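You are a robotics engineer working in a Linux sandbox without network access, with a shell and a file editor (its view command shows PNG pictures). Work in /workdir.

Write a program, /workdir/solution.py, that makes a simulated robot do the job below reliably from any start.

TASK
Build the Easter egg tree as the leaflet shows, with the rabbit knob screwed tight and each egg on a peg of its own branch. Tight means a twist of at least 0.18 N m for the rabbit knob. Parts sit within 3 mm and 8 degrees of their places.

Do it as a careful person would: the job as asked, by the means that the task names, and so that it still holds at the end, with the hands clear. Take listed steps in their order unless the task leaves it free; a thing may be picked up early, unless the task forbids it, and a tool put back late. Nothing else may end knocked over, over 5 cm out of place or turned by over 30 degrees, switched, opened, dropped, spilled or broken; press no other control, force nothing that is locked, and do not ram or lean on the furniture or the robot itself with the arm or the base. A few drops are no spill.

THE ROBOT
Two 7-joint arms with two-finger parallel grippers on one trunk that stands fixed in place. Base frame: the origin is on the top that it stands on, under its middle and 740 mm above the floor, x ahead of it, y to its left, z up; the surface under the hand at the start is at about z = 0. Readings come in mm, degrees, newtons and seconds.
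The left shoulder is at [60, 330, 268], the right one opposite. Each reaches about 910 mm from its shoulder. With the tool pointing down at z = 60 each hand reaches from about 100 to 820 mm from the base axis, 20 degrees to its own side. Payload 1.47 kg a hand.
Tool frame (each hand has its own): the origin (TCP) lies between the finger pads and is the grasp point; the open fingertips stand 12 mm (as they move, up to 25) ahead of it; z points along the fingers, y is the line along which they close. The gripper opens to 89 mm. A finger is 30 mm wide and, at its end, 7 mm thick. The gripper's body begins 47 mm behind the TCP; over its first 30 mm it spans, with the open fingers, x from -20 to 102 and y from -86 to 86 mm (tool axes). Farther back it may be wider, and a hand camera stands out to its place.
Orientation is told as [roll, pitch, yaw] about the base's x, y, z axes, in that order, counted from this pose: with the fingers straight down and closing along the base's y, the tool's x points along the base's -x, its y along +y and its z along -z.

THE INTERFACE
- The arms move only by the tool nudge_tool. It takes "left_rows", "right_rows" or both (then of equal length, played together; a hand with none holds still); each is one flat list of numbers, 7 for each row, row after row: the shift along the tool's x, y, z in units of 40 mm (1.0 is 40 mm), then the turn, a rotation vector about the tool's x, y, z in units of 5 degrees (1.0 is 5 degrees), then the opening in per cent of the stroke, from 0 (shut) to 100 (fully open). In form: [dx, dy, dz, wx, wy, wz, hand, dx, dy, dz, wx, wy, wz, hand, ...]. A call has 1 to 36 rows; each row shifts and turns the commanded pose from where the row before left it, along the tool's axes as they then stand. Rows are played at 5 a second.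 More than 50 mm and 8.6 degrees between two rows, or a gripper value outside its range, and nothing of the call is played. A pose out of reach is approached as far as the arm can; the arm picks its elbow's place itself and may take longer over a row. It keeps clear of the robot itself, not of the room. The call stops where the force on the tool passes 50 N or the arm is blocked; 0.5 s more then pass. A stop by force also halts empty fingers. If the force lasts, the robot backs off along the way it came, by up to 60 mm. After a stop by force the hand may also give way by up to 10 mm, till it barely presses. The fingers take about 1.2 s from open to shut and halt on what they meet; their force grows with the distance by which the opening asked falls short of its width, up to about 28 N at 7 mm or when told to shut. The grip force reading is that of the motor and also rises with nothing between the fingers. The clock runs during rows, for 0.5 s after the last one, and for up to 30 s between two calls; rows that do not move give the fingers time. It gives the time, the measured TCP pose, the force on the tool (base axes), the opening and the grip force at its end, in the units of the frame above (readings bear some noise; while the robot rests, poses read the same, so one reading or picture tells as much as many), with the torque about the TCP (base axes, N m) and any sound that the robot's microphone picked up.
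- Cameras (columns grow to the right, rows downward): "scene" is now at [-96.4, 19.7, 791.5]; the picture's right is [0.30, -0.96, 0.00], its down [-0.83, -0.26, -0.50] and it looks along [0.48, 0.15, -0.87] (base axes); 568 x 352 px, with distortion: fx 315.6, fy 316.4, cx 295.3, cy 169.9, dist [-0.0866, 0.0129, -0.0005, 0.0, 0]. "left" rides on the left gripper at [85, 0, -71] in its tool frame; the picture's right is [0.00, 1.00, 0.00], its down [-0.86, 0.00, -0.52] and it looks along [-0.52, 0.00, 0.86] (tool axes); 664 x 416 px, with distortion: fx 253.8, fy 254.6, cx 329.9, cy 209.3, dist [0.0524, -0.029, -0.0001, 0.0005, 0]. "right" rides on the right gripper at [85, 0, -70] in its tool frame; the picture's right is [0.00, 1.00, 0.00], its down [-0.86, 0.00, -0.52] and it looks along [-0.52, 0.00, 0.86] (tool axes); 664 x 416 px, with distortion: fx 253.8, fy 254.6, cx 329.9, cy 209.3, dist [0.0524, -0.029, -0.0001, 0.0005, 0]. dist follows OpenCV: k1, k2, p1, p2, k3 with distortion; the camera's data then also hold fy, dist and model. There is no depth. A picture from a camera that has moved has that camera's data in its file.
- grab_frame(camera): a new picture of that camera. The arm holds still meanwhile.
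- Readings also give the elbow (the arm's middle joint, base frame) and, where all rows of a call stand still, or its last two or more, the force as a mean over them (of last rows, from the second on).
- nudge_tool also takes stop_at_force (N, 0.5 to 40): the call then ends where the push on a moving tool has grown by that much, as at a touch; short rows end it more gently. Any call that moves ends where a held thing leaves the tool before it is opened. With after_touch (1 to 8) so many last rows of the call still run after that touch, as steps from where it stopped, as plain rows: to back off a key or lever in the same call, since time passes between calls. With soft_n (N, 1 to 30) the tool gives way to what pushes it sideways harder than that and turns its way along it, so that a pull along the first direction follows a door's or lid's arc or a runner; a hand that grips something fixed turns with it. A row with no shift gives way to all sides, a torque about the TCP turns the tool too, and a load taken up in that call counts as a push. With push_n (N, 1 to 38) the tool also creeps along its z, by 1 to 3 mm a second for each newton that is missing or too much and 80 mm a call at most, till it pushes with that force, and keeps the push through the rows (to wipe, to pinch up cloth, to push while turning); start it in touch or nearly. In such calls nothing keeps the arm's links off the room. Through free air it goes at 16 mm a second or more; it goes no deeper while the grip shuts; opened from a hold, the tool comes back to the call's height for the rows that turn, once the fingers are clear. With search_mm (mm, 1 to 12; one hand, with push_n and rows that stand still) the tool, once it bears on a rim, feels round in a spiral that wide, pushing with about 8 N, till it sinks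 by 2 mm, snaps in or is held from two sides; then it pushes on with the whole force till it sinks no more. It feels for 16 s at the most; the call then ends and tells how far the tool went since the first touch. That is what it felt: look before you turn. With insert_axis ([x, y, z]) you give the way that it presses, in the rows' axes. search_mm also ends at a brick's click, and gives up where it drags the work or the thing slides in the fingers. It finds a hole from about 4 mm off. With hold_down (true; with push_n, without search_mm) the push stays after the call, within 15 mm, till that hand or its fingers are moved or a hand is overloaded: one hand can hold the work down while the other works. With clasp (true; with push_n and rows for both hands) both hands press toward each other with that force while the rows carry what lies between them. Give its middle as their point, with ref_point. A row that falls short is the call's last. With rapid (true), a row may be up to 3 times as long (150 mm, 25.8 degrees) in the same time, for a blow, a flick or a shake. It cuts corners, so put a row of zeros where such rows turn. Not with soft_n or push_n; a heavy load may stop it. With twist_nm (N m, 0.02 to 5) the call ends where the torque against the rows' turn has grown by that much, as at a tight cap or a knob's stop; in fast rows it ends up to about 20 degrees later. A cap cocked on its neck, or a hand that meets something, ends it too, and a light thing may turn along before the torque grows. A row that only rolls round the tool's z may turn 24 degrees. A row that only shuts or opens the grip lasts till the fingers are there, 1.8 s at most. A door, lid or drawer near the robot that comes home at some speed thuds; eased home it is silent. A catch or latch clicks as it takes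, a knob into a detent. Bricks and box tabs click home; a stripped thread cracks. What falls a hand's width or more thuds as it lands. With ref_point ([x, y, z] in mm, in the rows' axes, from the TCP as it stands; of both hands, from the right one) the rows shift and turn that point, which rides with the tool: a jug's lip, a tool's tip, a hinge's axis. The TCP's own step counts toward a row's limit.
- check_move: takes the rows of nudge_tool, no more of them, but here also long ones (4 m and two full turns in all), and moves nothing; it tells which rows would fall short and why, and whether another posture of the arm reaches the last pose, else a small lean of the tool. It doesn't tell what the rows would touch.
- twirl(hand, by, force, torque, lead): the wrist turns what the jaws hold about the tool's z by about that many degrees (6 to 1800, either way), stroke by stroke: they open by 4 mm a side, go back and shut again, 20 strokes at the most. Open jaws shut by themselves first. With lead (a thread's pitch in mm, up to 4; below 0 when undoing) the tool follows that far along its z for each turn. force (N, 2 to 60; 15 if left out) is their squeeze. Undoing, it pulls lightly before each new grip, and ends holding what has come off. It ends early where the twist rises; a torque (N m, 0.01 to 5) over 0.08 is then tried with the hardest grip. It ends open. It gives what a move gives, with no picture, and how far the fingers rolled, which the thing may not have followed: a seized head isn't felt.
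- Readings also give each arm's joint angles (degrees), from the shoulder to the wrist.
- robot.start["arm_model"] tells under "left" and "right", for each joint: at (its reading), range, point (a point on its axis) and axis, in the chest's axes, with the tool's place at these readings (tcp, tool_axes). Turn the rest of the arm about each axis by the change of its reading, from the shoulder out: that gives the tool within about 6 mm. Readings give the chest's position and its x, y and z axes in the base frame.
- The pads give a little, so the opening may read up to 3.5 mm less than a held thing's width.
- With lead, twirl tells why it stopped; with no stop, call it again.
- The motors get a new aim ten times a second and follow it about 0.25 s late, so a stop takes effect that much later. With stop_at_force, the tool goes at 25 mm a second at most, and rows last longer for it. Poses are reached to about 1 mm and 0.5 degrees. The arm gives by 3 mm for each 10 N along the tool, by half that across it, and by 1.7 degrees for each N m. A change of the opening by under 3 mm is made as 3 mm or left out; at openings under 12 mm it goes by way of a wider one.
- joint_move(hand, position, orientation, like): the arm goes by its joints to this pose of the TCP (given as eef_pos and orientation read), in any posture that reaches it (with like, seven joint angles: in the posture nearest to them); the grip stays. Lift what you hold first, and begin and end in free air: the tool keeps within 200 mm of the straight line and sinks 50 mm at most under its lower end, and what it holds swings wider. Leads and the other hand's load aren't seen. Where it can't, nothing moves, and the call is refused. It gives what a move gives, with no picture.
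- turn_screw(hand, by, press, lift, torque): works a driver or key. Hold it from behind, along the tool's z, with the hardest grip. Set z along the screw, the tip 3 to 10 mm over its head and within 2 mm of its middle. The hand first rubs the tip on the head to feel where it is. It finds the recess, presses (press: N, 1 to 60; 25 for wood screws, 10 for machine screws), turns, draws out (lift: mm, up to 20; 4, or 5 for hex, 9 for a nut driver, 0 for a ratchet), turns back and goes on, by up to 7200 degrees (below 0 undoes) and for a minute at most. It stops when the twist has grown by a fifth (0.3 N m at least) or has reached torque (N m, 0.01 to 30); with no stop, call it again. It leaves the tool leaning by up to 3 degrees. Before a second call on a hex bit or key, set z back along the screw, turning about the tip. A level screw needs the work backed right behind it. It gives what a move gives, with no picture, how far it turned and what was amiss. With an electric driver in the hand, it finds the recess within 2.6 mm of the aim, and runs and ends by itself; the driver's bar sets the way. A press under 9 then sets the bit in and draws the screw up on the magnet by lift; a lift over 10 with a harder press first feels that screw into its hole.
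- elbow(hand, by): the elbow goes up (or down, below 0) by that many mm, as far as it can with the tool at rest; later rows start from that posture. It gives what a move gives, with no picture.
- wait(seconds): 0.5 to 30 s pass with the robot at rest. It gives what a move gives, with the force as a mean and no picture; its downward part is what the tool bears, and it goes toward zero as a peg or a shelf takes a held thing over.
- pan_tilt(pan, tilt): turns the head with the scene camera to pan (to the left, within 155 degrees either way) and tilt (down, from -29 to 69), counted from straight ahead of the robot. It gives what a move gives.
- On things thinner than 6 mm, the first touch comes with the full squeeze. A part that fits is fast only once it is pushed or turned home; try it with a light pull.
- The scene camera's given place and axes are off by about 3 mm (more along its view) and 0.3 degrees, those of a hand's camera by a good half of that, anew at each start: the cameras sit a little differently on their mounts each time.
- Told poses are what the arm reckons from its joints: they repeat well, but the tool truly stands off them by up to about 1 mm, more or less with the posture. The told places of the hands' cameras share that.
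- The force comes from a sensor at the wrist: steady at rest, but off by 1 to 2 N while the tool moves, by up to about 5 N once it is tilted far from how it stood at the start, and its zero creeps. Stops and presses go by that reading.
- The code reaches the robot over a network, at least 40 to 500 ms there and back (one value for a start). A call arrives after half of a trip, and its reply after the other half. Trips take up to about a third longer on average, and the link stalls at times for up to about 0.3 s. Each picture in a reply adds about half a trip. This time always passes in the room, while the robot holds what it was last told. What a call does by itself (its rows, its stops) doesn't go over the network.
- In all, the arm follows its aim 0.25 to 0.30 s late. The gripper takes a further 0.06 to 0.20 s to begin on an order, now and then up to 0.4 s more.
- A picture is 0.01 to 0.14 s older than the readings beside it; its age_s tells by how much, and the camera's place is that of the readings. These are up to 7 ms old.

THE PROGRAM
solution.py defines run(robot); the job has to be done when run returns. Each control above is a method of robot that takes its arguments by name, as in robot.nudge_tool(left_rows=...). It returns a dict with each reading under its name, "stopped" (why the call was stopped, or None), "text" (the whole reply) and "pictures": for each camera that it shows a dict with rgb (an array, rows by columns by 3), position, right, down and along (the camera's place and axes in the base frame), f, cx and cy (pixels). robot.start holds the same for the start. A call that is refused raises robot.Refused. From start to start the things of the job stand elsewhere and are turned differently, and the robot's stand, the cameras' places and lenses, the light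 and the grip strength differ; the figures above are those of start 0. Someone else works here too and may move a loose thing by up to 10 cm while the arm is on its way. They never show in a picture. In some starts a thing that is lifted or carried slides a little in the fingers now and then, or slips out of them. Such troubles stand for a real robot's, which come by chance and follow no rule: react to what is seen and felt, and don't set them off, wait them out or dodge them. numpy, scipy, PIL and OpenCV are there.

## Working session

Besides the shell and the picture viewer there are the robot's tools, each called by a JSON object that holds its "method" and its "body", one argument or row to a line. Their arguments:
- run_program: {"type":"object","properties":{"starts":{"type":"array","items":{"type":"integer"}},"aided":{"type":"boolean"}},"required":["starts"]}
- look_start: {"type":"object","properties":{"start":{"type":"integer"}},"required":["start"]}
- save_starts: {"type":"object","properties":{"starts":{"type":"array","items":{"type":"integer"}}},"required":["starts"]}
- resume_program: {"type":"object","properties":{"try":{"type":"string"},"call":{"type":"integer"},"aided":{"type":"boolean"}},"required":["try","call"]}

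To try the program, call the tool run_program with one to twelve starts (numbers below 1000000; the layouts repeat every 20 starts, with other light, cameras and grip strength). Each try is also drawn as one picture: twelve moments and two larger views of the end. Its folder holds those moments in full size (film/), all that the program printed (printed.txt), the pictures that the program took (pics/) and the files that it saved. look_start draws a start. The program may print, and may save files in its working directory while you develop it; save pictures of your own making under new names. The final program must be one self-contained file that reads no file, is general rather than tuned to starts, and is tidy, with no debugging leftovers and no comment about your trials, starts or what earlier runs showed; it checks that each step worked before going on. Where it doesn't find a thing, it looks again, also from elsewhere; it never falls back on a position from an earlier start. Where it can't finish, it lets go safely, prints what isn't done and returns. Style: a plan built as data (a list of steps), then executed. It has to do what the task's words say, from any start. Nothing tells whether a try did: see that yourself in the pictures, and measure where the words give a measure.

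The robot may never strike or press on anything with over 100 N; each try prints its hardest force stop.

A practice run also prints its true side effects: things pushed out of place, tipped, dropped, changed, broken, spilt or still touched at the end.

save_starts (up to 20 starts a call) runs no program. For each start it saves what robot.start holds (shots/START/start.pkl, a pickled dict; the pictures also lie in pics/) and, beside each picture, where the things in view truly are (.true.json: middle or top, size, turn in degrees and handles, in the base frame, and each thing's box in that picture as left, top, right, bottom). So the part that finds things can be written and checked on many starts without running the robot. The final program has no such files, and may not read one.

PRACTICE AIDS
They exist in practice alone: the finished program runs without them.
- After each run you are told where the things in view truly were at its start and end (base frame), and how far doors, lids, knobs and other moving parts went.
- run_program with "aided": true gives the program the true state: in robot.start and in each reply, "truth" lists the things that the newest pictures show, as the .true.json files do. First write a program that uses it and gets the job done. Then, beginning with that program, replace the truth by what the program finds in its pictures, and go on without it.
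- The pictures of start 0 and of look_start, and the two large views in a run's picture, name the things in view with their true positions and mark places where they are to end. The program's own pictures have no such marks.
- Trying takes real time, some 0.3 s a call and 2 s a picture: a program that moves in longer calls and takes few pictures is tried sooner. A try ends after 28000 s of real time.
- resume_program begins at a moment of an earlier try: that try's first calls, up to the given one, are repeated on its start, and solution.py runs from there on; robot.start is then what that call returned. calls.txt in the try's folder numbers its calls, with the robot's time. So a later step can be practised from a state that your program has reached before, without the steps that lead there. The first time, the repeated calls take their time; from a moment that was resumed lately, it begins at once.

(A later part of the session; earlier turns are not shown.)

```bash
cd /workdir/dev; cat p8_plan.py p90_cell.py
```

```text
# ---------------------------------------------------------------- choosing grasps and ways

Grasp = namedtuple("Grasp", "pose cost")
Approach = namedtuple("Approach", "cost tool roll")
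Move = namedtuple("Move", "cost hand thing grasp pick place rise gate posture")

SAFE_HEIGHT = 360.0
SET_DOWN_RISE = 60.0


def grasp(shape, height, bite, lean=0.0, offset=0.0, cost=0.0):
    """A grasp in the part's frame, with the fingertips `bite` past a point at that height and offset."""
    return Grasp(tool_pose((offset, 0, height), 0, lean) @ pose((0, 0, bite - fingertip(shape.width))), cost)


def fitting_grasps(kind):
    """The grasps by which a part can be put on the tree, the best first."""
    shape = SHAPES[kind]
    if shape.family == "branch":
        offsets = [x for x in (0, 20, 42, 58, 76, 88) if x < BRANCH_LENGTHS[kind] / 2 - 18]
        return [grasp(shape, 7, 4.5, offset=x, cost=x / 30) for x in offsets]
    if shape.family == "bead":
        return [grasp(shape, 18, 9), grasp(shape, 21, 8, 41, cost=2)]
    if shape.family == "egg":
        return [grasp(shape, 20, 8, lean, cost=abs(lean) / 8) for lean in (0, 10, -12, 20, -25, 30)]
    return [grasp(shape, 13, 8)]


def handling_grasps(thing, stand_up):
    """The grasps by which a part can be moved on the table, or stood up if it lies on its side."""
    shape = thing.shape
    if shape.family == "branch":
        offsets = [x for x in (0, 25, -25, 50, -50, 80, -80) if abs(x) < BRANCH_LENGTHS[thing.kind] / 2 - 18]
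        return [grasp(shape, 7, 4.5, offset=x, cost=abs(x) / 30) for x in offsets]
    if thing.upright:
        return [grasp(shape, max(shape.middle, 17), 6, lean, cost=abs(lean) / 10) for lean in (0, -15, 15, -30, 30, -45)]
    if stand_up:
        return [grasp(shape, max(shape.middle, 18), 3, lean, cost=cost)
                for lean, cost in ((-55, 0), (-60, 0.5), (35, 1), (-65, 1.5), (30, 2))]
    return [grasp(shape, shape.middle, 6, lean, cost=abs(abs(lean) - 90) / 10) for lean in (90, -90, 70, -70, 110, -110)]


def crowding(gaps):
    """The cost of the gaps between the hand's boxes and other things."""
    return np.inf if gaps.min() < 2 else float((np.maximum(14 - gaps, 0) ** 2).sum() / 60)


def rising(T, rise):
    return [shifted(T, Z * h) for h in np.linspace(0, rise, 2 + int(rise / 14))]


def pick_rise(thing, tool):
    """How far above its grasp the hand waits, so that the fingertips are well over the part."""
    top = (thing.balls[:, 2] + thing.balls[:, 3]).max()
    return max(top, 36) + 36 - apply(tool, (0, 0, fingertip(thing.shape.width)))[2]


def varied(moves):
    """The moves in their order, leaving out those whose pick or place has come up twice already."""
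    uses = Counter()
    for move in moves:
        ends = [(move.hand, id(move.pick)), (move.hand, id(move.place))]
        if max(uses[end] for end in ends) < 2:
            uses.update(ends)
            yield move


def blind_spots(tool, middle, rise, boxes):
    """How many of two spots are hidden from a waiting hand's camera: one at a part's place, one `rise` above it."""
    eye = apply(tool, CAMERA_PLACE) + rise * Z
    toward = unit((eye - middle) * (1, 1, 0))
    return crosses(middle + np.array([12 * toward - 6 * Z, 20 * toward + (rise - 6) * Z]), eye, boxes).sum()


class Planner:
    """Finds out which hand can take a part where, and by which way; `failed` moves count against their like."""

    def __init__(self, table, hands):
        self.table, self.hands = table, hands
        self.failed = []

    def obstacles(self, hand=None, but=None):
        """All that is in the way of a hand; with no hand given, only what stands still."""
        balls = [thing.balls for thing in self.table.things(but)] + [h.chain.base_balls(70) for h in self.hands]
        for other in self.hands:
            if hand is not None and other is not hand:
                park, posture = self.parking(other)
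                balls += [other.chain.base_balls(125)[-1:], other.chain.balls(posture[None])[0]]
        return Obstacles(balls, [*self.table.fixtures, *MAST_BOXES, box((-200, -45, 390), (-10, 45, 850))])

    @staticmethod
    def parking(hand):
        park = hand.chain.from_polar(300, 75 * np.sign(hand.chain.shoulder[1]), SAFE_HEIGHT + 30, 0, 0)
        return park, hand.chain.plain([park])[0][0]

    def doubt(self, hand, tool):
        return sum(3 for move in self.failed for T in (move.pick, move.place) if move.hand is hand
                   and np.linalg.norm(T[:3, 3] - tool[:3, 3]) < 15 and np.linalg.norm(turn_between(T, tool)) < 25)

    def approaches(self, thing, poses, hold, rise=None):
        """For each hand, the tool poses by which it can come straight down on a part at one of these poses."""
        shape, still, screens = thing.shape, self.obstacles(but=thing), self.table.boxes(but=thing)
        boxes, tools, costs = hand_boxes(shape.width + FINGER_ROOM), [], []
        for T, spin in itertools.product(poses, shape.spins):
            tool, middle = T @ spun(spin) @ hold, apply(T, (0, 0, shape.middle))
            if abs(tool[2, 1]) < 0.1 and tool[2, 2] < -0.35:
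                height = rise or pick_rise(thing, tool)
                cost = crowding(still.gaps(rising(tool, height), boxes))
                if cost < np.inf:
                    tools.append(tool)
                    costs.append(cost + 3 * blind_spots(tool, middle, height, screens)
                                 + np.linalg.norm(middle - thing.middle) / 400)
        result = {hand: [] for hand in self.hands}
        for hand in self.hands if tools else ():
            postures, reached = hand.chain.plain(tools)
            slack, gap = hand.chain.slack(postures), self.obstacles(hand, thing).arm_gap(hand.chain, postures)
            strain = (np.maximum(25 - slack, 0) + np.maximum(25 - gap, 0)) / 8 + np.abs(postures[:, 6]) / 400
            result[hand] = sorted((Approach(costs[k] + strain[k] + self.doubt(hand, tools[k]), tools[k],
                                            hand.chain.polar(tools[k])[3])
                                   for k in np.flatnonzero(reached & (slack > -20) & (gap > -15))), key=lambda a: a.cost)
        return result

    def route(self, hand, start, joints, goal, boxes, obstacles):
        """The lowest clear way between two poses as (path, last posture), or None."""
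        chain = hand.chain
        needed = min(20, 0.8 * obstacles.gaps([start, goal], boxes).min())
        for level, drawn_in in itertools.product(range(0, 420, 45), (False, True)):
            if 0 < level <= min(start[2, 3], goal[2, 3]):
                continue
            over = []
            for T in (start, goal):
                distance, azimuth, height, roll, lean = chain.polar(T)
                over.append(chain.from_polar(np.clip(distance, 290, 540) if drawn_in else distance, azimuth,
                                             max(height, level), roll, lean))
            waypoints = [start, *over, goal]
            if obstacles.gaps(chain.path(waypoints, 18), boxes).min() >= needed:
                path = chain.path(waypoints)
                postures = chain.follow(joints, path)
                if postures is not None and obstacles.arm_gap(chain, postures).min() > 0:
                    return path, postures[-1]
        return None

    def gate(self, hand, T):
        """The pose high over T from which the hand comes down to it."""
        distance, azimuth, _, roll, _ = hand.chain.polar(T)
        return hand.chain.from_polar(np.clip(distance, 280, 540), azimuth, SAFE_HEIGHT, roll, 0)

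    def rehearse(self, move):
        """Goes through a whole move in thought; gives it with the posture to begin in, or None."""
        hand, chain, shape = move.hand, move.hand.chain, move.thing.shape
        around = self.obstacles(hand, move.thing)
        over_pick = shifted(move.pick, Z * pick_rise(move.thing, move.pick))
        over_place = shifted(move.place, Z * move.rise)
        loaded = [*hand_boxes(shape.width), *moved_boxes(inverse(move.grasp), shape.boxes)]
        gate = self.gate(hand, over_pick)

        def dip(joints, top, bottom):
            postures = chain.follow(joints, chain.path([top, bottom, top]))
            return postures[-1] if postures is not None and around.arm_gap(chain, postures).min() > 0 else None

        for swivel in (0, 40, -40):
            (posture,), (reached,) = chain.plain([gate], swivel)
            way = reached and self.route(hand, gate, posture, over_pick, hand_boxes(shape.width + FINGER_ROOM),
                                         self.obstacles(hand))
            joints = dip(way[1], over_pick, move.pick) if way else None
            way = joints is not None and self.route(hand, over_pick, joints, over_place, loaded, around)
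            if way and dip(way[1], over_place, move.place) is not None:
                return move._replace(gate=gate, posture=posture)
        return None

    def best_move(self, thing, grasps, targets, rise):
        """The easiest move that takes a part to one of the target poses, coming down on it from `rise` above."""
        best = None
        for hold in sorted(grasps, key=lambda g: g.cost):
            if best and best.cost < hold.cost + np.linalg.norm(best.place[:3, 3] - thing.middle) / 400 + 1.5:
                break
            picks = self.approaches(thing, [thing.pose], hold.pose)
            places = self.approaches(thing, targets if any(picks.values()) else [], hold.pose, rise)
            moves = [Move(hold.cost + a.cost + b.cost + abs(a.roll - b.roll) / 200, hand, thing, hold.pose, a.tool, b.tool,
                          rise, None, None) for hand in self.hands for a in picks[hand] for b in places[hand]]
            moves = sorted((m for m in moves if not best or m.cost < best.cost), key=lambda m: m.cost)
            best = next(filter(None, map(self.rehearse, itertools.islice(varied(moves), 10))), best)
        return best

    def free_spots(self, thing):
        """Roomy places on the table, the handiest first."""
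        grid = np.array([(x, y, 0.0) for x in range(130, 520, 25) for y in range(-560, 561, 25)])
        around = self.obstacles(but=thing)
        room = np.minimum((cdist(grid[:, :2], around.balls[:, :2]) - around.balls[:, 3]).min(1),
                          np.minimum(box_gaps(grid + 20 * Z, around.boxes).min(0), self.table.inset(grid) - 40))
        reach = np.array([np.linalg.norm(grid[:, :2] - hand.chain.shoulder[:2], axis=1) for hand in self.hands])
        merit = (np.minimum(room, 110) - np.maximum(np.abs(reach - 420) - 150, 0).sum(0) / 5
                 - np.linalg.norm(grid - thing.middle, axis=1) / 25)
        spots = []
        for k in np.argsort(-merit):
            if room[k] > 35 and all(np.linalg.norm(grid[k] - spot) > 70 for spot in spots):
                spots.append(grid[k])
        return spots[:8]

    def resting_poses(self, thing, upright):
        """Poses in which a part could be set down on the table."""
        shape, around = thing.shape, self.obstacles(but=thing)
        if upright:
            turns = range(0, 180, 20) if shape.family == "branch" else (0,)
            poses = [spun(degrees, spot) for spot in self.free_spots(thing) for degrees in turns]
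        else:
            poses = [lying(shape, spot, degrees) for spot in self.free_spots(thing) for degrees in range(0, 360, 30)]
        return [T for T in poses if around.gaps([shifted(T, 12 * Z)], shape.boxes).min() > 12]

    def way_down(self, hand):
        """A tool pose, with a clear way to it, in which the hand's load rests on the table; or None."""
        part, around = Thing(hand.load.kind, hand.tool @ hand.load.pose), self.obstacles(hand)
        for upright in (True, False) if part.shape.spins is ALL_ROUND else (True,):
            places = self.approaches(part, self.resting_poses(part, upright), inverse(hand.load.pose), SET_DOWN_RISE)[hand]
            roll = hand.chain.polar(hand.tool)[3]
            for place in sorted(places, key=lambda a: a.cost + abs(a.roll - roll) / 100)[:10]:
                if self.route(hand, hand.aim, hand.joints, shifted(place.tool, SET_DOWN_RISE * Z), hand.boxes(), around):
                    return place.tool
        return None

    def shift_move(self, thing, targets, rise, depth=2):
        """A move on the table after which the part can be fitted, or can be stood up and then fitted."""
        for stand_up in (True,) if thing.upright else (True, False)[:depth]:
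            poses = self.resting_poses(thing, stand_up)
            for _ in range(4):
                move = self.best_move(thing, handling_grasps(thing, stand_up), poses, SET_DOWN_RISE)
                if move is None:
                    break
                if self.leads_on(move, targets, rise):
                    return move
                poses = [T for T in poses if flat_distance(T, move.place @ inverse(move.grasp)) > 5]
        return None

    def leads_on(self, move, targets, rise):
        thing, before = move.thing, move.thing.pose
        thing.pose = move.place @ inverse(move.grasp)
        onward = (self.best_move(thing, fitting_grasps(thing.kind), targets, rise) if thing.upright
                  else self.shift_move(thing, targets, rise, 1))
        thing.pose = before
        return onward is not None


# ---------------------------------------------------------------- looking at parts and carrying them

# Where the hands' cameras look from, as (distance, azimuth, roll) about the shoulder, outward counted positive.
VIEWPOINTS = ((330, 0, 0), (330, -45, 0), (330, 40, 0), (280, -70, 60), (500, 0, 150), (540, -25, 0), (480, 35, 90),
              (560, -40, -70))


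def slides(load):
    """Poses to which a held part may have slid between the fingers, the nearest first."""
    steps = itertools.product((0, 3.5, -3.5, 7, -7, 11, -11), (0, 4, -4, 8, 12), (0, 3, -3, 7, -7, 12, -12))
    for x, z, tilt in sorted(steps, key=np.linalg.norm):
        yield pose((x, 0, z), turn((0, tilt, 0))) @ load.pose


class Workplace:
    """The two hands, what they know of the table, and the handling of single parts."""

    def __init__(self, robot):
        self.robot = robot
        self.hands = [Hand(robot, side) for side in ("left", "right")]
        self.tones = {}
        self.table = self.planner = self.move = None

    def view(self, picture, hand=None):
        view = View(picture, hand.correction if hand else np.eye(4))
        view.screens = [*MAST_BOXES, *(b for h in self.hands for b in h.screens(own_camera=h is hand))]
        if hand not in self.tones:
            self.tones[hand] = table_tone(view)
        view.table_tone = self.tones[hand]
        return view

    def look(self, hand=None):
        """A new view from a hand's camera, or from the head's."""
        camera = hand.side if hand else "scene"
        return self.view(self.robot.grab_frame(camera=camera)["pictures"][camera], hand)

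    def find_table(self):
        """Finds the leaflet, which tells where the table is, and the parts that show without moving an arm."""
        pictures = self.robot.start["pictures"]
        views = [self.view(pictures["scene"]), *(self.view(pictures[hand.side], hand) for hand in self.hands)]
        for pan in (0, 25, -25, 0):
            leaflet = find_leaflet(views)
            if leaflet is not None:
                self.table = Table(leaflet)
                self.planner = Planner(self.table, self.hands)
                for view in views:
                    self.table.observe(view)
                return
            self.robot.pan_tilt(pan=pan, tilt=45)
            views.append(self.look())
        raise Trouble("the leaflet is not in sight")

    def overview(self):
        """The head's view with both arms out of the way."""
        for hand in self.hands:
            self.park(hand)
        self.robot.pan_tilt(pan=0, tilt=62)
        return self.look()

    def viewpoints(self, variation):
        """The views of the hands' cameras from one place after another."""
        for (distance, azimuth, roll), hand in itertools.product(VIEWPOINTS, self.hands):
            outward = np.sign(hand.chain.shoulder[1])
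            spot = hand.chain.from_polar(distance, outward * (azimuth + variation), SAFE_HEIGHT, outward * roll, 0)
            self.swing_to(hand, spot, hand.chain.plain([spot])[0][0])
            yield self.look(hand)

    def refined(self, thing, view, point, sigma, spins=(0,)):
        """The pose of a level part of the tree, measured most exactly at one point of it; None if it is not there."""
        boxes = [*self.table.boxes(but=thing), *(b for h in self.hands if h.load for b in moved_boxes(h.tool, h.load.boxes))]
        found = best_fit(fit(view, thing.pose @ spun(spin), thing.shape, sigma, boxes, reach)
                         for reach in (2.5, 10, 20) for spin in spins)
        if found is None:
            return None
        level = spun(heading(found.pose[:3, 0]), thing.pose[:3, 3])
        return shifted(level, (apply(found.pose, point) - apply(level, point)) * (1, 1, 0))

    def measure_tree(self, view):
        found = self.refined(self.table.foot, view, (0, 0, POST_TOP), (5, 5, 0.7, 0.2, 0.2, 4))
        if found is None:
            raise Trouble("the foot is not where it was seen")
        self.table.move_tree(Thing("foot", found))

    def measure_load(self, hand, view):
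        """Finds out how the part sits between the fingers; tells whether it could."""
        tool = view.told @ inverse(hand.mount)
        own, boxes = view.seen_from(tool), moved_boxes(inverse(tool), self.table.boxes())
        found = best_fit(fit(own, T, hand.load.shape, (3, 0.5, 1.5, 0.5, 1.5, 0.5), boxes) for T in slides(hand.load))
        if found:
            hand.load.pose = found.pose
        return found is not None

    def drive(self, hand, goal):
        """Takes a hand and its load to a pose by a clear way."""
        way = self.planner.route(hand, hand.aim, hand.joints, goal, hand.boxes(), self.planner.obstacles(hand))
        if way is None:
            raise Trouble(f"there is no clear way for the {hand.side} hand")
        hand.travel(way[0])

    def withdraw(self, hand):
        """Draws a hand straight up till it is clear of everything."""
        for _ in range(8):
            if self.planner.obstacles(hand).gaps(rising(hand.tool, 30), hand.boxes()).min() > 15:
                return
            hand.lift(30)

    def rise(self, hand):
        if hand.tool[2, 3] < SAFE_HEIGHT - 55:
            self.drive(hand, self.planner.gate(hand, hand.tool))

    def park(self, hand):
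        park, posture = self.planner.parking(hand)
        if np.abs(hand.joints - posture).max() > 5:
            self.rise(hand)
            hand.swing(park, posture)

    def swing_to(self, hand, gate, posture):
        for other in self.hands:
            if other is not hand:
                self.park(other)
        self.rise(hand)
        hand.swing(gate, posture)

    def approach(self, move):
        """Brings the open hand over the part of a move; gives its height above the grasp."""
        self.move, rise = move, pick_rise(move.thing, move.pick)
        self.swing_to(move.hand, move.gate, move.posture)
        move.hand.grip = FULL_OPENING
        self.drive(move.hand, shifted(move.pick, rise * Z))
        return rise

    def close_in(self, hand, part, tool, rise):
        """Lowers the fingers to both sides of a part."""
        hand.grip = part.shape.width + FINGER_ROOM
        if self.planner.obstacles(hand, part).gaps(rising(tool, rise), hand_boxes(hand.grip)).min() < 1:
            raise Trouble(f"there is no room to take the {part.kind}")
        hand.go(shifted(tool, rise * Z), shifted(tool, (rise - 20) * Z), stride=12)
        if hand.feel([(tool, 5), (tool, 5)], 5):
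            raise Trouble(f"the hand touched something beside the {part.kind}")

    def pick(self, move):
        """Goes to the part, looks at it closely and lifts it."""
        hand, thing = move.hand, move.thing
        rise = self.approach(move)
        shown = self.table.observe(self.look(hand), thing.middle, 220)
        part = next((t for t in shown if t.kind == thing.kind and np.linalg.norm(t.middle - thing.middle) < 18), None)
        if part is None:
            raise Trouble(f"the {thing.kind} is not where it was seen")
        tool = min((part.pose @ spun(spin) @ move.grasp for spin in part.shape.spins),
                   key=lambda T: np.linalg.norm(turn_between(T, move.pick)))
        if np.linalg.norm(turn_between(tool, move.pick)) > 20:
            raise Trouble(f"the {thing.kind} lies otherwise than it seemed")
        self.close_in(hand, part, tool, rise)
        hand.set_grip(0)
        if abs(hand.opening - part.shape.width + 1.5) > 4.5:
            hand.set_grip(part.shape.width + FINGER_ROOM)
            raise Trouble(f"the fingers did not close on the {thing.kind}")
        self.table.loose.remove(part)
        hand.load = Thing(part.kind, inverse(hand.tool) @ tool @ inverse(move.grasp))
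        hand.load.pose[1, 3] = 0
        hand.lift(rise)

    def set_down(self, hand, place):
        """Sets the load down on the table, with the tool near a pose."""
        target = place @ hand.load.pose
        self.drive(hand, shifted(place, SET_DOWN_RISE * Z))
        known = self.measure_load(hand, self.look(hand))
        seat = hand.holding_at(target)
        hand.go(shifted(seat, (20 if known else 45) * Z), stride=15)
        hand.feel([(shifted(seat, 5 * Z), 4 if known else 2), (shifted(seat, -2 * Z), 1.2)], 2.5)
        part = hand.let_go()
        part.pose = target
        self.table.loose.append(part)
        hand.lift(SET_DOWN_RISE + 15)

    def set_aside(self, hand):
        place = self.planner.way_down(hand)
        if place is None:
            raise Trouble(f"there is no place to set the {hand.load.kind} down")
        self.set_down(hand, place)

    def fetch(self, kind, target, rise):
        """Gets a part into a hand and `rise` above a target pose, first moving it on the table if need be."""
        for _ in range(4):
            parts = [thing for thing in self.table.loose if thing.kind == kind]
            if not parts:
                raise Trouble(f"no {kind} is in sight")
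            moves = [self.planner.best_move(t, fitting_grasps(kind), [target], rise) for t in parts if t.upright]
            move = min(filter(None, moves), key=lambda m: m.cost, default=None)
            if move:
                self.pick(move)
                self.drive(move.hand, shifted(move.place, rise * Z))
                return move.hand
            move = next(filter(None, (self.planner.shift_move(t, [target], rise) for t in parts)), None)
            if move is None:
                break
            self.pick(move)
            self.set_down(move.hand, move.place)
        raise Trouble(f"no hand can take the {kind} to its place")
```

```bash
cd /workdir/dev; cat p91_job.py debug.py build.sh res.sh lg.sh
```

```text
# ---------------------------------------------------------------- the job

# A part's place on the tree. `height` counts from the table, or from the branch that an egg
# is `on`; `turn` is a branch's direction from the foot's long side; `end` tells the pegs apart.
Place = namedtuple("Place", "kind height turn on end", defaults=(0, None, 0))
Step = namedtuple("Step", "action place", defaults=(None,))

PLAN = [
    Step("survey"),
    Step("thread", Place("longest branch", 40)),
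    Step("thread", Place("bead", 54)),
    Step("thread", Place("long branch", 88, turn=90)),
    Step("thread", Place("bead", 102)),
    Step("thread", Place("short branch", 136)),
    Step("thread", Place("bead", 150)),
    Step("thread", Place("shortest branch", 184, turn=90)),
    Step("screw_on", Place("rabbit knob", 198)),
    Step("tighten", Place("rabbit knob", 198)),
    *(Step("peg", Place(colour + " egg", BRANCH_THICKNESS, on=branch, end=end))
      for colour, branch in zip(EGG_COLOURS, BRANCH_LENGTHS) for end in (1, -1)),
    Step("inspect"),
]

MOST_SETBACKS = 8
HOVER = 22.0
SEATED = 7.0
TIGHT = 0.26
SIDESTEPS = ((1.5, 0), (-1.5, 0), (0, 1.5), (0, -1.5), (3, 0), (-3, 0))


def tip_height(place):
    """How far above its place a part meets the tip of its stud or peg."""
    return (PEG_TOP if place.on else STUD_TOP) - place.height


def describe(step):
    return " ".join([step.action.replace("_", " "), *([step.place.kind] if step.place else [])])


class Builder(Workplace):
    """Carries out a plan; each action is the method of that name."""

    def __init__(self, robot, plan):
        super().__init__(robot)
        self.plan, self.done, self.surveys = plan, set(), 0

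    def carrier(self, place):
        return next(thing for thing in self.table.built.values() if thing.kind == place.on)

    def target(self, place):
        if place.on:
            return self.carrier(place).pose @ pose((place.end * peg_reach(place.on), 0, place.height))
        return self.table.foot.pose @ spun(place.turn, (0, 0, place.height))

    def missing(self):
        """Whether a part that is still needed has not been found."""
        places = {step.place for step in self.plan if step.place} - set(self.table.built)
        lacking = Counter(place.kind for place in places) - Counter(thing.kind for thing in self.table.loose)
        return bool(lacking) or self.table.foot is None

    def in_place(self, place, view):
        """How well a view shows a part at its place, as a Sighting."""
        part = self.table.built.get(place) or Thing(place.kind, self.target(place))
        boxes = self.table.boxes(but=part)
        found = best_fit(fit(view, shifted(part.pose, height * Z), part.shape, (0.8, 0.8, 3, 0.5, 0.5, 2), boxes)
                         for height in (0, 3, 6)) or Fit(part.pose, 0.0, 0)
        return Sighting(Thing(part.kind, found.pose), found.support, *colour_match(view, found.pose, part.shape, boxes))

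    def confirm(self, place, view):
        """Takes a part off the list of built ones if a view shows its place empty."""
        seen = self.in_place(place, view)
        if seen.share > 0.4 and seen.colour < 0.2 and (place.on or not seen.support):
            del self.table.built[place]
            self.done = {step for step in self.done if step.place != place}
            raise Trouble(f"the {place.kind} is not at its place")
        return seen

    def line_up(self, hand, place):
        """Measures the held part and its place from one picture; gives the tool's pose with the part seated."""
        view = self.look(hand)
        self.measure_tree(view)
        if not self.measure_load(hand, view):
            raise Trouble(f"the {place.kind} cannot be made out between the fingers")
        if place.on:
            branch, peg = self.carrier(place), (place.end * peg_reach(place.on), 0, PEG_TOP)
            found = self.refined(branch, view, peg, (1.5, 1.5, 0.7, 0.5, 0.5, 2), spins=(0, 2, -2, 4, -4))
            branch.pose = branch.pose if found is None else found
        seat = hand.holding_at(self.target(place))
        boxes = hand_boxes(hand.load.shape.width + FINGER_ROOM)
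        if self.planner.obstacles(hand).gaps(rising(seat, tip_height(place)), boxes).min() < -1:
            raise Trouble(f"the {place.kind} has slid too far between the fingers")
        return seat

    def slide_down(self, hand, seat, mouth, force):
        """Lowers the part, slowly at the mouth of its hole, stepping aside where it catches; tells whether it got home."""
        legs = [(mouth + 3, 3), (max(mouth - 9, 4), 1.2), (4, 5), (-0.5, 1.1)]
        sidesteps, goal = iter(SIDESTEPS), seat
        for _ in range(len(SIDESTEPS) + 1):
            free, height = hand.force, hand.tool[2, 3] - seat[2, 3]
            hand.feel([(shifted(goal, h * Z), stride) for h, stride in legs if h < height], force)
            height, push = hand.tool[2, 3] - seat[2, 3], (hand.force - free) * (1, 1, 0)
            if height < SEATED:
                return True
            if np.linalg.norm(push) > 0.8:
                aside = (hand.tool - seat)[:3, 3] * (1, 1, 0) + unit(push) * min(1.2, np.linalg.norm(push))
            else:
                aside = apply(spun(facing_of(seat)), (*next(sidesteps, (0, 0)), 0))
            goal = shifted(seat, aside)
            hand.go(shifted(hand.aim, 3 * Z), shifted(goal, (height + 4) * Z), stride=3)
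        return False

    def bring_home(self, place, mouth, forces):
        """Fetches a part and lowers it onto its post or peg; gives the hand, which still holds it."""
        tip = tip_height(place)
        hand = self.fetch(place.kind, self.target(place), tip + HOVER)
        for _ in range(2):
            seat = self.line_up(hand, place)
            hand.go(shifted(seat, (tip + HOVER - 4) * Z), stride=8)
            hand.feel([(shifted(seat, (tip + 5) * Z), 4)] * 2, 4)
            lever = flat_distance(seat, self.target(place))
            if self.slide_down(hand, seat, mouth, float(np.clip(300 / max(lever, 1), *forces))):
                return hand
            hand.go(shifted(seat, (tip + HOVER) * Z), stride=15)
        raise Trouble(f"the {place.kind} does not go down to its place")

    def leave(self, hand, place):
        """Lets go of a seated part, draws the hand up and checks that the part stays."""
        hand.let_go()
        self.table.built[place] = Thing(place.kind, self.target(place))
        hand.lift(tip_height(place) + HOVER + 15)
        self.confirm(place, self.look(hand))

    def twirl(self, hand, degrees):
        """Turns the knob between the fingers; tells whether it has become tight."""
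        reply = hand.call("twirl", hand=hand.side, by=degrees, force=20, torque=TIGHT, lead=math.copysign(1, degrees))
        hand.aim = hand.tool
        return "rose to the torque" in reply["text"]

    # ---- the actions

    def survey(self, _=None):
        """Looks from one place after another until all parts are found."""
        if self.table is None:
            self.find_table()
        self.table.observe(self.overview())
        views, self.surveys = self.viewpoints((0, 12, -12)[self.surveys % 3]), self.surveys + 1
        while self.missing() and (view := next(views, None)):
            self.table.observe(view)
        if self.table.foot is None:
            raise Trouble("the foot is not in sight")

    def thread(self, place):
        self.leave(self.bring_home(place, POST_TOP - place.height, (4, 7)), place)

    def peg(self, place):
        self.leave(self.bring_home(place, tip_height(place), (3, 3)), place)

    def screw_on(self, place):
        hand = self.bring_home(place, tip_height(place), (3, 3))
        self.twirl(hand, 720)
        self.leave(hand, place)

    def tighten(self, place):
        knob = self.table.built[place]
        move = self.planner.best_move(knob, fitting_grasps(knob.kind), [knob.pose], HOVER)
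        if move is None:
            raise Trouble(f"no hand can reach the {knob.kind}")
        hand, rise, tight = move.hand, self.approach(move), False
        for _ in range(5):
            view = self.look(hand)
            self.measure_tree(view)
            gap = self.confirm(place, view).thing.pose[2, 3] - place.height
            if tight and gap < 2.5:
                return
            tool = pose(knob.pose[:3, 3] + max(gap, 0) * Z, move.pick[:3, :3] @ move.grasp[:3, :3].T) @ move.grasp
            self.close_in(hand, knob, tool, rise)
            tight = self.twirl(hand, 1800)
            hand.go(shifted(hand.aim, rise * Z), shifted(tool, rise * Z))
        raise Trouble(f"the {knob.kind} does not go tight on its seat")

    def inspect(self, _):
        view = self.overview()
        for place in [place for place in self.table.built if place.on]:
            self.confirm(place, view)

    # ---- getting through the plan

    def recover(self, step):
        """Gets the hand free and empty after a setback, and looks at everything anew."""
        if self.move:
            hand, place = self.move.hand, step.place
            self.withdraw(hand)
            view = self.look(hand)
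            if place and place not in self.table.built and not hand.load:
                seen = self.in_place(place, view)
                if seen.share > 0.4 and seen.support > 0.6 and seen.contrast > 0.4:
                    self.table.built[place] = Thing(place.kind, self.target(place))
                    self.done.add(step)
            self.table.observe(view)
            if hand.load:
                self.set_aside(hand)
            self.planner.failed.append(self.move)
            self.move = None
        self.survey()

    def carry_out(self):
        """Takes the steps in their order, each again after a setback; gives those that are not done."""
        setbacks, upset = Counter(), False
        while (to_do := [step for step in self.plan if step not in self.done]) and setbacks[to_do[0]] <= MOST_SETBACKS:
            step = to_do[0]
            try:
                if upset:
                    self.recover(step)
                else:
                    getattr(self, step.action)(step.place)
                    self.done.add(step)
                    self.move = None
                    print("Done:", describe(step))
                upset = False
            except Trouble as trouble:
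                print(f"Setback in step '{describe(step)}': {trouble}")
                setbacks[step] += 1
                upset = True
        return to_do

    def stand_back(self):
        """Sets down what is still held and takes the hands away, as far as that can be done."""
        for hand in self.hands if self.table else ():
            try:
                self.withdraw(hand)
                if hand.load:
                    self.set_aside(hand)
                self.park(hand)
            except Trouble as trouble:
                print("While standing back:", trouble)


def run(robot):
    builder = Builder(robot, PLAN)
    not_done = builder.carry_out()
    if not_done:
        builder.stand_back()
        print("Not done:", "; ".join(describe(step) for step in not_done))


# ================= DEBUG LAYER (development only)
import time, pickle
from PIL import Image
np.set_printoptions(suppress=True, precision=2, linewidth=200)
DBG = {"n": 0, "last": None, "truth": [], "t": 0, "fit": None}
def _show(T): return np.r_[T[:3, 3], Rotation.from_matrix(T[:3, :3]).as_euler("xyz", degrees=True)]
class _Spy:
    def __init__(s, robot): s._r = robot; s.start = robot.start; s.Refused = robot.Refused
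    def __getattr__(s, name):
        def f(**kw):
            DBG["n"] += 1
            try: r = getattr(s._r, name)(**kw)
            except s._r.Refused as e:
                print("  #%d %s REFUSED %s" % (DBG["n"], name, e)); raise
            DBG["t"] = r.get("t", DBG["t"])
            if name == "grab_frame": DBG["pic"] = DBG["n"]; DBG["truth"] = r.get("truth") or []; print("  #%d picture %s" % (DBG["n"], kw["camera"])); return r
            if name == "check_move": print("  #%d check" % DBG["n"], r["text"][:200]); return r
            side = kw.get("hand") or ("left" if "left_rows" in kw else "right")
            n = len(kw.get(side + "_rows", [])) // 7
            extra = [l for l in r["text"].split("\n") if not l.startswith(("left_", "right_", "chest", "head", "t:", "left joints allow", "right joints allow")) and l.strip()]
            extra = " | ".join(extra).replace("the force on the tool changed by as much as was asked; the commanded pose now lies on the row's line, as far along as the tool got", "TOUCH")
            print("  #%d t=%.0f %s %s n=%d %s p=%s o=%s F=%s M=%s w=%s q=%s %s" % (DBG["n"], r["t"], name[:5], side[0], n, {k: v for k, v in kw.items() if k not in ("hand", "position", "orientation", "like") and "rows" not in k} or "",
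                  r[side + "_eef_pos"], r[side + "_orientation"], r[side + "_force"], r[side + "_moment"], r[side + "_gripper_width"], [round(x) for x in r[side + "_joint angles"]], extra[:400]))
            if extra and "TOUCH" not in extra: print("* #%d %s" % (DBG["n"], extra[:260]))
            return r
        return f
def _wrap(cls, name, before=None, after=None):
    f = getattr(cls, name)
    def g(*a, **k):
        if before: before(*a, **k)
        r = f(*a, **k)
        if after: after(r, *a, **k)
        return r
    setattr(cls, name, g)
def _overlay(view, items, tag):
    S = 2
    im = cv2.resize((255 * (view.rgb / 255) ** .8).astype(np.uint8), None, fx=S, fy=S, interpolation=cv2.INTER_CUBIC)
    for T, shape, boxes in items:
        for p in shape.pieces:
            if not p.sharp: continue
            pts, n, sh = visible_outline(view, T, p, [*boxes, *([] if shape.spins is ALL_ROUND else [(m, h - .8) for m, h in moved_boxes(T, shape.boxes)])])
            for (u, v) in view.project(pts): cv2.circle(im, (int(((u + .5) * S - .5) * 16), int(((v + .5) * S - .5) * 16)), 10, (255, 0, 0), -1, cv2.LINE_AA, 4)
    Image.fromarray(im).rotate(180 if view.focal[0] < 290 else 0).save("d%03d_%s.jpg" % (DBG.get("pic", 0), tag), quality=85)
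def _near(kind, p):
    c = [t for t in DBG["truth"] if kind.split()[0] + " " in t["name"] + " " and kind.split()[-1] in t["name"]]
    return min(c, key=lambda t: np.linalg.norm(t["centre"] - p)) if c else None
def _fitnote(): return "none" if DBG["fit"] is None else "s=%.2f n=%d k=%d" % (DBG["fit"].support, DBG["fit"].count, DBG["k"])
_best_fit = best_fit
def best_fit(fits):
    DBG["k"] = 0
    def counted():
        for f in fits: DBG["k"] += 1; yield f
    DBG["fit"] = _best_fit(counted()); return DBG["fit"]
def _before_load(b, hand, view): DBG["load0"] = hand.load.pose.copy()
def _after_load(r, b, hand, view):
    tool = view.told @ inverse(hand.mount); T = tool @ hand.load.pose
    c = apply(T, (0, 0, hand.load.shape.height / 2)); t = _near(hand.load.kind, c)
    d = np.r_[hand.load.pose[:3, 3] - DBG["load0"][:3, 3], turn_between(DBG["load0"], hand.load.pose)]
    print(" L #%d load" % DBG["n"], _fitnote(), "moved", d.round(1), "err", None if t is None else ((c - t["centre"]) @ spun(facing_of(tool))[:3, :3]).round(1), None if t is None else "tilt %s vs %.1f" % (t["tilt"], angle(T[:3, 2], Z)))
    _overlay(view, [(T, hand.load.shape, b.table.boxes())], "load")
def _after_refine(r, b, thing, view, *a, **k):
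    t = _near(thing.kind, thing.middle)
    print(" R #%d" % DBG["n"], thing.kind, _fitnote(), *([] if r is None else ["moved", (r[:2, 3] - thing.pose[:2, 3]).round(1), round(wrapped(heading(r[:3, 0]) - heading(thing.pose[:3, 0])), 1)]),
          *([] if r is None or t is None else ["err", (r[:2, 3] - t["centre"][:2]).round(1), round((heading(r[:3, 0]) - t["yaw"] + 90) % 180 - 90, 1)]))
    _overlay(view, [(DBG["fit"].pose if DBG["fit"] else thing.pose, thing.shape, b.table.boxes(but=thing) + [x for h in b.hands if h.load for x in moved_boxes(h.tool, h.load.boxes)])], thing.kind.split()[0])
def _after_in_place(r, b, place, view):
    print(" C #%d" % DBG["n"], place.kind, _fitnote(), "colour %.2f contrast %.2f share %.2f dz %.1f" % (r.colour, r.contrast, r.share, r.thing.pose[2, 3] - b.target(place)[2, 3]))
    if view.focal[0] < 290: _overlay(view, [(r.thing.pose, r.thing.shape, b.table.boxes(but=b.table.built.get(place)))], "in")
def _after_observe(r, tb, view, *a):
    print("   seen", "; ".join("%s %.1f %.1f%s" % (t.kind, *t.middle[:2], "" if t.upright else " lying") for t in r))
def _before_approach(b, m):
    print(" PICK #%d t=%.0f" % (DBG["n"], DBG["t"]), m.thing.kind, m.thing.middle.round(), f"{m.hand.side} c={m.cost:.1f} off={m.grasp[0,3]:.0f} lean={lean_of(m.grasp):.0f} roll={m.hand.chain.polar(m.pick)[3]:.0f}>{m.hand.chain.polar(m.place)[3]:.0f} J3={m.posture[2]:.0f} to", m.place[:3, 3].round())
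def _after_look(v, b, hand=None):
    if b.table: pickle.dump(dict(camera=v.camera, tool=v.told @ inverse(hand.mount) if hand else None, screens=v.screens, tone=v.table_tone, side=hand.side if hand else "scene", load=(hand.load.kind, hand.load.pose) if hand and hand.load else None,
                     leaflet=b.table.leaflet, things=[(t.kind, t.pose, t in b.table.loose) for t in b.table.things()], truth=DBG["truth"]), open("v%03d.pkl" % DBG["pic"], "wb"))
def _before_slide(b, hand, seat, *a): DBG["seat"] = seat; DBG["stops"] = []
def _after_slide(r, b, hand, seat, *a): print(" D #%d" % DBG["n"], r, *DBG["stops"]); DBG["seat"] = None
def _before_feel(h, *a): DBG["f0"] = h.force
def _after_feel(r, h, *a):
    if DBG.get("seat") is not None:
        R = spun(facing_of(h.tool))[:3, :3]; DBG["stops"].append("%s%s" % (((h.tool - DBG["seat"])[:3, 3] @ R).round(1), ((h.force - DBG["f0"]) @ R).round(1) if r else "free"))
def _after_play(r, h, *a, **k): print("      lag", h.tool[:3, 3] - h.aim[:3, 3], turn_between(h.aim, h.tool))
_wrap(Workplace, "measure_load", _before_load, _after_load)
_wrap(Workplace, "refined", None, _after_refine)
_wrap(Builder, "in_place", None, _after_in_place)
_wrap(Builder, "slide_down", _before_slide, _after_slide)
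_wrap(Hand, "feel", _before_feel, _after_feel)
_wrap(Table, "observe", None, _after_observe)
_wrap(Workplace, "approach", _before_approach)
_wrap(Hand, "play", None, _after_play)
_wrap(Workplace, "look", None, _after_look)
class _P(pickle.Pickler):
    def persistent_id(s, o): return "robot" if isinstance(o, _Spy) else None
def _saver(name):
    def save(b, *a):
        with open("state%03d.pkl" % DBG["n"], "wb") as f: _P(f).dump((b, name))
        print(" STATE", DBG["n"], name)
    return save
for _name in ("thread", "peg", "screw_on", "tighten", "inspect", "recover"): _wrap(Builder, _name, _saver(_name))
def _resume(robot, folder, n):
    class U(pickle.Unpickler):
        def persistent_load(s, k): return robot
        def find_class(s, m, name): return globals()[name] if name in ("Builder", "Hand", "Chain", "Table", "Planner", "Thing", "Shape", "Piece", "View", "Move", "Step", "Place", "Grasp", "Obstacles") else super().find_class(m, name)
    b, name = U(open(f"/workdir/runs/{folder}/state{n:03d}.pkl", "rb")).load(); DBG["n"] = n
    for t in [*b.table.things(), *(h.load for h in b.hands if h.load)]: t.shape = SHAPES[t.kind]
    b.plan = PLAN
    if name == "recover": b.recover(next(s for s in b.plan if s not in b.done))
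    return b
_run = run
def run(robot):
    import contextlib, io, sys, types
    sys.modules.setdefault(__name__, types.ModuleType(__name__)).__dict__.update(globals())
    t0 = time.process_time()
    with open("log.txt", "w", buffering=1) as f:
        try:
            with contextlib.redirect_stdout(f): _run(_Spy(robot))
        finally:
            lines = open("log.txt").read().split("\n")
            print("\n".join(l[:200] for l in lines if l and not l.startswith((" ", "Done", "* "))))
            print(sum(l.startswith("Done") for l in lines), "steps done; t=%.0f cpu=%.0f" % (DBG["t"], time.process_time() - t0))
cd /workdir/dev; cat p[0-9]*.py > lib.py
if [ "$1" = final ]; then cp lib.py ../solution.py; elif [ "$1" = debug ]; then cat lib.py debug.py $2 > ../solution.py; fi
cd /workdir/dev; (echo "FROM = ('$1', $2)"; cat r.py $3) > _r.py; sh build.sh debug _r.py
grep -v "^  \|STATE" /workdir/runs/$1*/log.txt | cut -c1-${2:-230}
```

```bash
cd /workdir/runs; ls; grep -l "twirl" */log.txt */printed.txt 2>/dev/null; grep -h -A1 "twirl" */log.txt | cut -c1-700 | head -60
```

```text
003_start13
004_start0
005_start0
006_start0
007_start0
008_start0
009_start0
010_start0
011_start0
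012_start0
013_start0
014_start0
015_start1
015_start2
015_start3
016_start3
014_start0/log.txt
015_start3/log.txt
  #139 t=392 twirl r n=0 {'by': 1800, 'force': 20, 'torque': 0.26, 'lead': 1.0} p=[414.0, 140.6, 231.1] o=[0.6, 0.4, 73.7] F=[-0.6, 0.0, 0.6] M=[0.01, -0.1, 0.02] w=47.3 q=[57, 24, -5, 85, 2, 72, 158] fingers rolled: 1000.0 | strokes: 7
  #140 t=456 twirl r n=0 {'by': 1800, 'force': 20, 'torque': 0.26, 'lead': 1.0} p=[413.4, 140.7, 228.7] o=[0.0, -0.3, 73.5] F=[-0.3, 0.0, 0.6] M=[0.0, -0.04, 0.01] w=47.3 q=[55, 23, -2, 86, 1, 70, 159] fingers rolled: 900.0 | strokes: 6
  #141 t=492 twirl r n=0 {'by': 1800, 'force': 20, 'torque': 0.26, 'lead': 1.0} p=[414.0, 140.6, 228.2] o=[-0.4, -0.3, 167.2] F=[-0.4, 0.2, 0.7] M=[-0.01, -0.04, 0.01] w=46.8 q=[44, 23, 12, 87, -4, 70, 68] fingers rolled: 261.0 | strokes: 4 | stopped: the twist at the wrist rose to the torque asked for
  #142 t=493 nudge r n=2  p=[414.0, 140.6, 228.2] o=[-0.4, -0.3, 167.2] F=[-0.3, 0.1, 0.7] M=[0.0, -0.03, 0.01] w=46.8 q=[44, 23, 12, 87, -4, 70, 68] 
--
  #182 t=502 twirl r n=0 {'by': 720, 'force': 20, 'torque': 0.26, 'lead': 1.0} p=[284.5, 105.3, 230.4] o=[1.0, 0.6, -176.5] F=[0.2, -0.4, -0.4] M=[0.09, 0.05, 0.0] w=47.3 q=[34, 5, 31, 111, -4, 65, 62] fingers rolled: 720.0 | strokes: 6
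* #182 fingers rolled: 720.0 | strokes: 6
--
  #193 t=592 twirl l n=0 {'by': 1800, 'force': 20, 'torque': 0.26, 'lead': 1.0} p=[285.8, 109.1, 229.7] o=[-0.1, -0.2, -87.6] F=[0.3, 0.1, 0.2] M=[-0.02, 0.04, 0.0] w=47.3 q=[124, -69, -55, 140, -50, 94, -175] fingers rolled: 1170.0 | strokes: 7
* #193 fingers rolled: 1170.0 | strokes: 7
```

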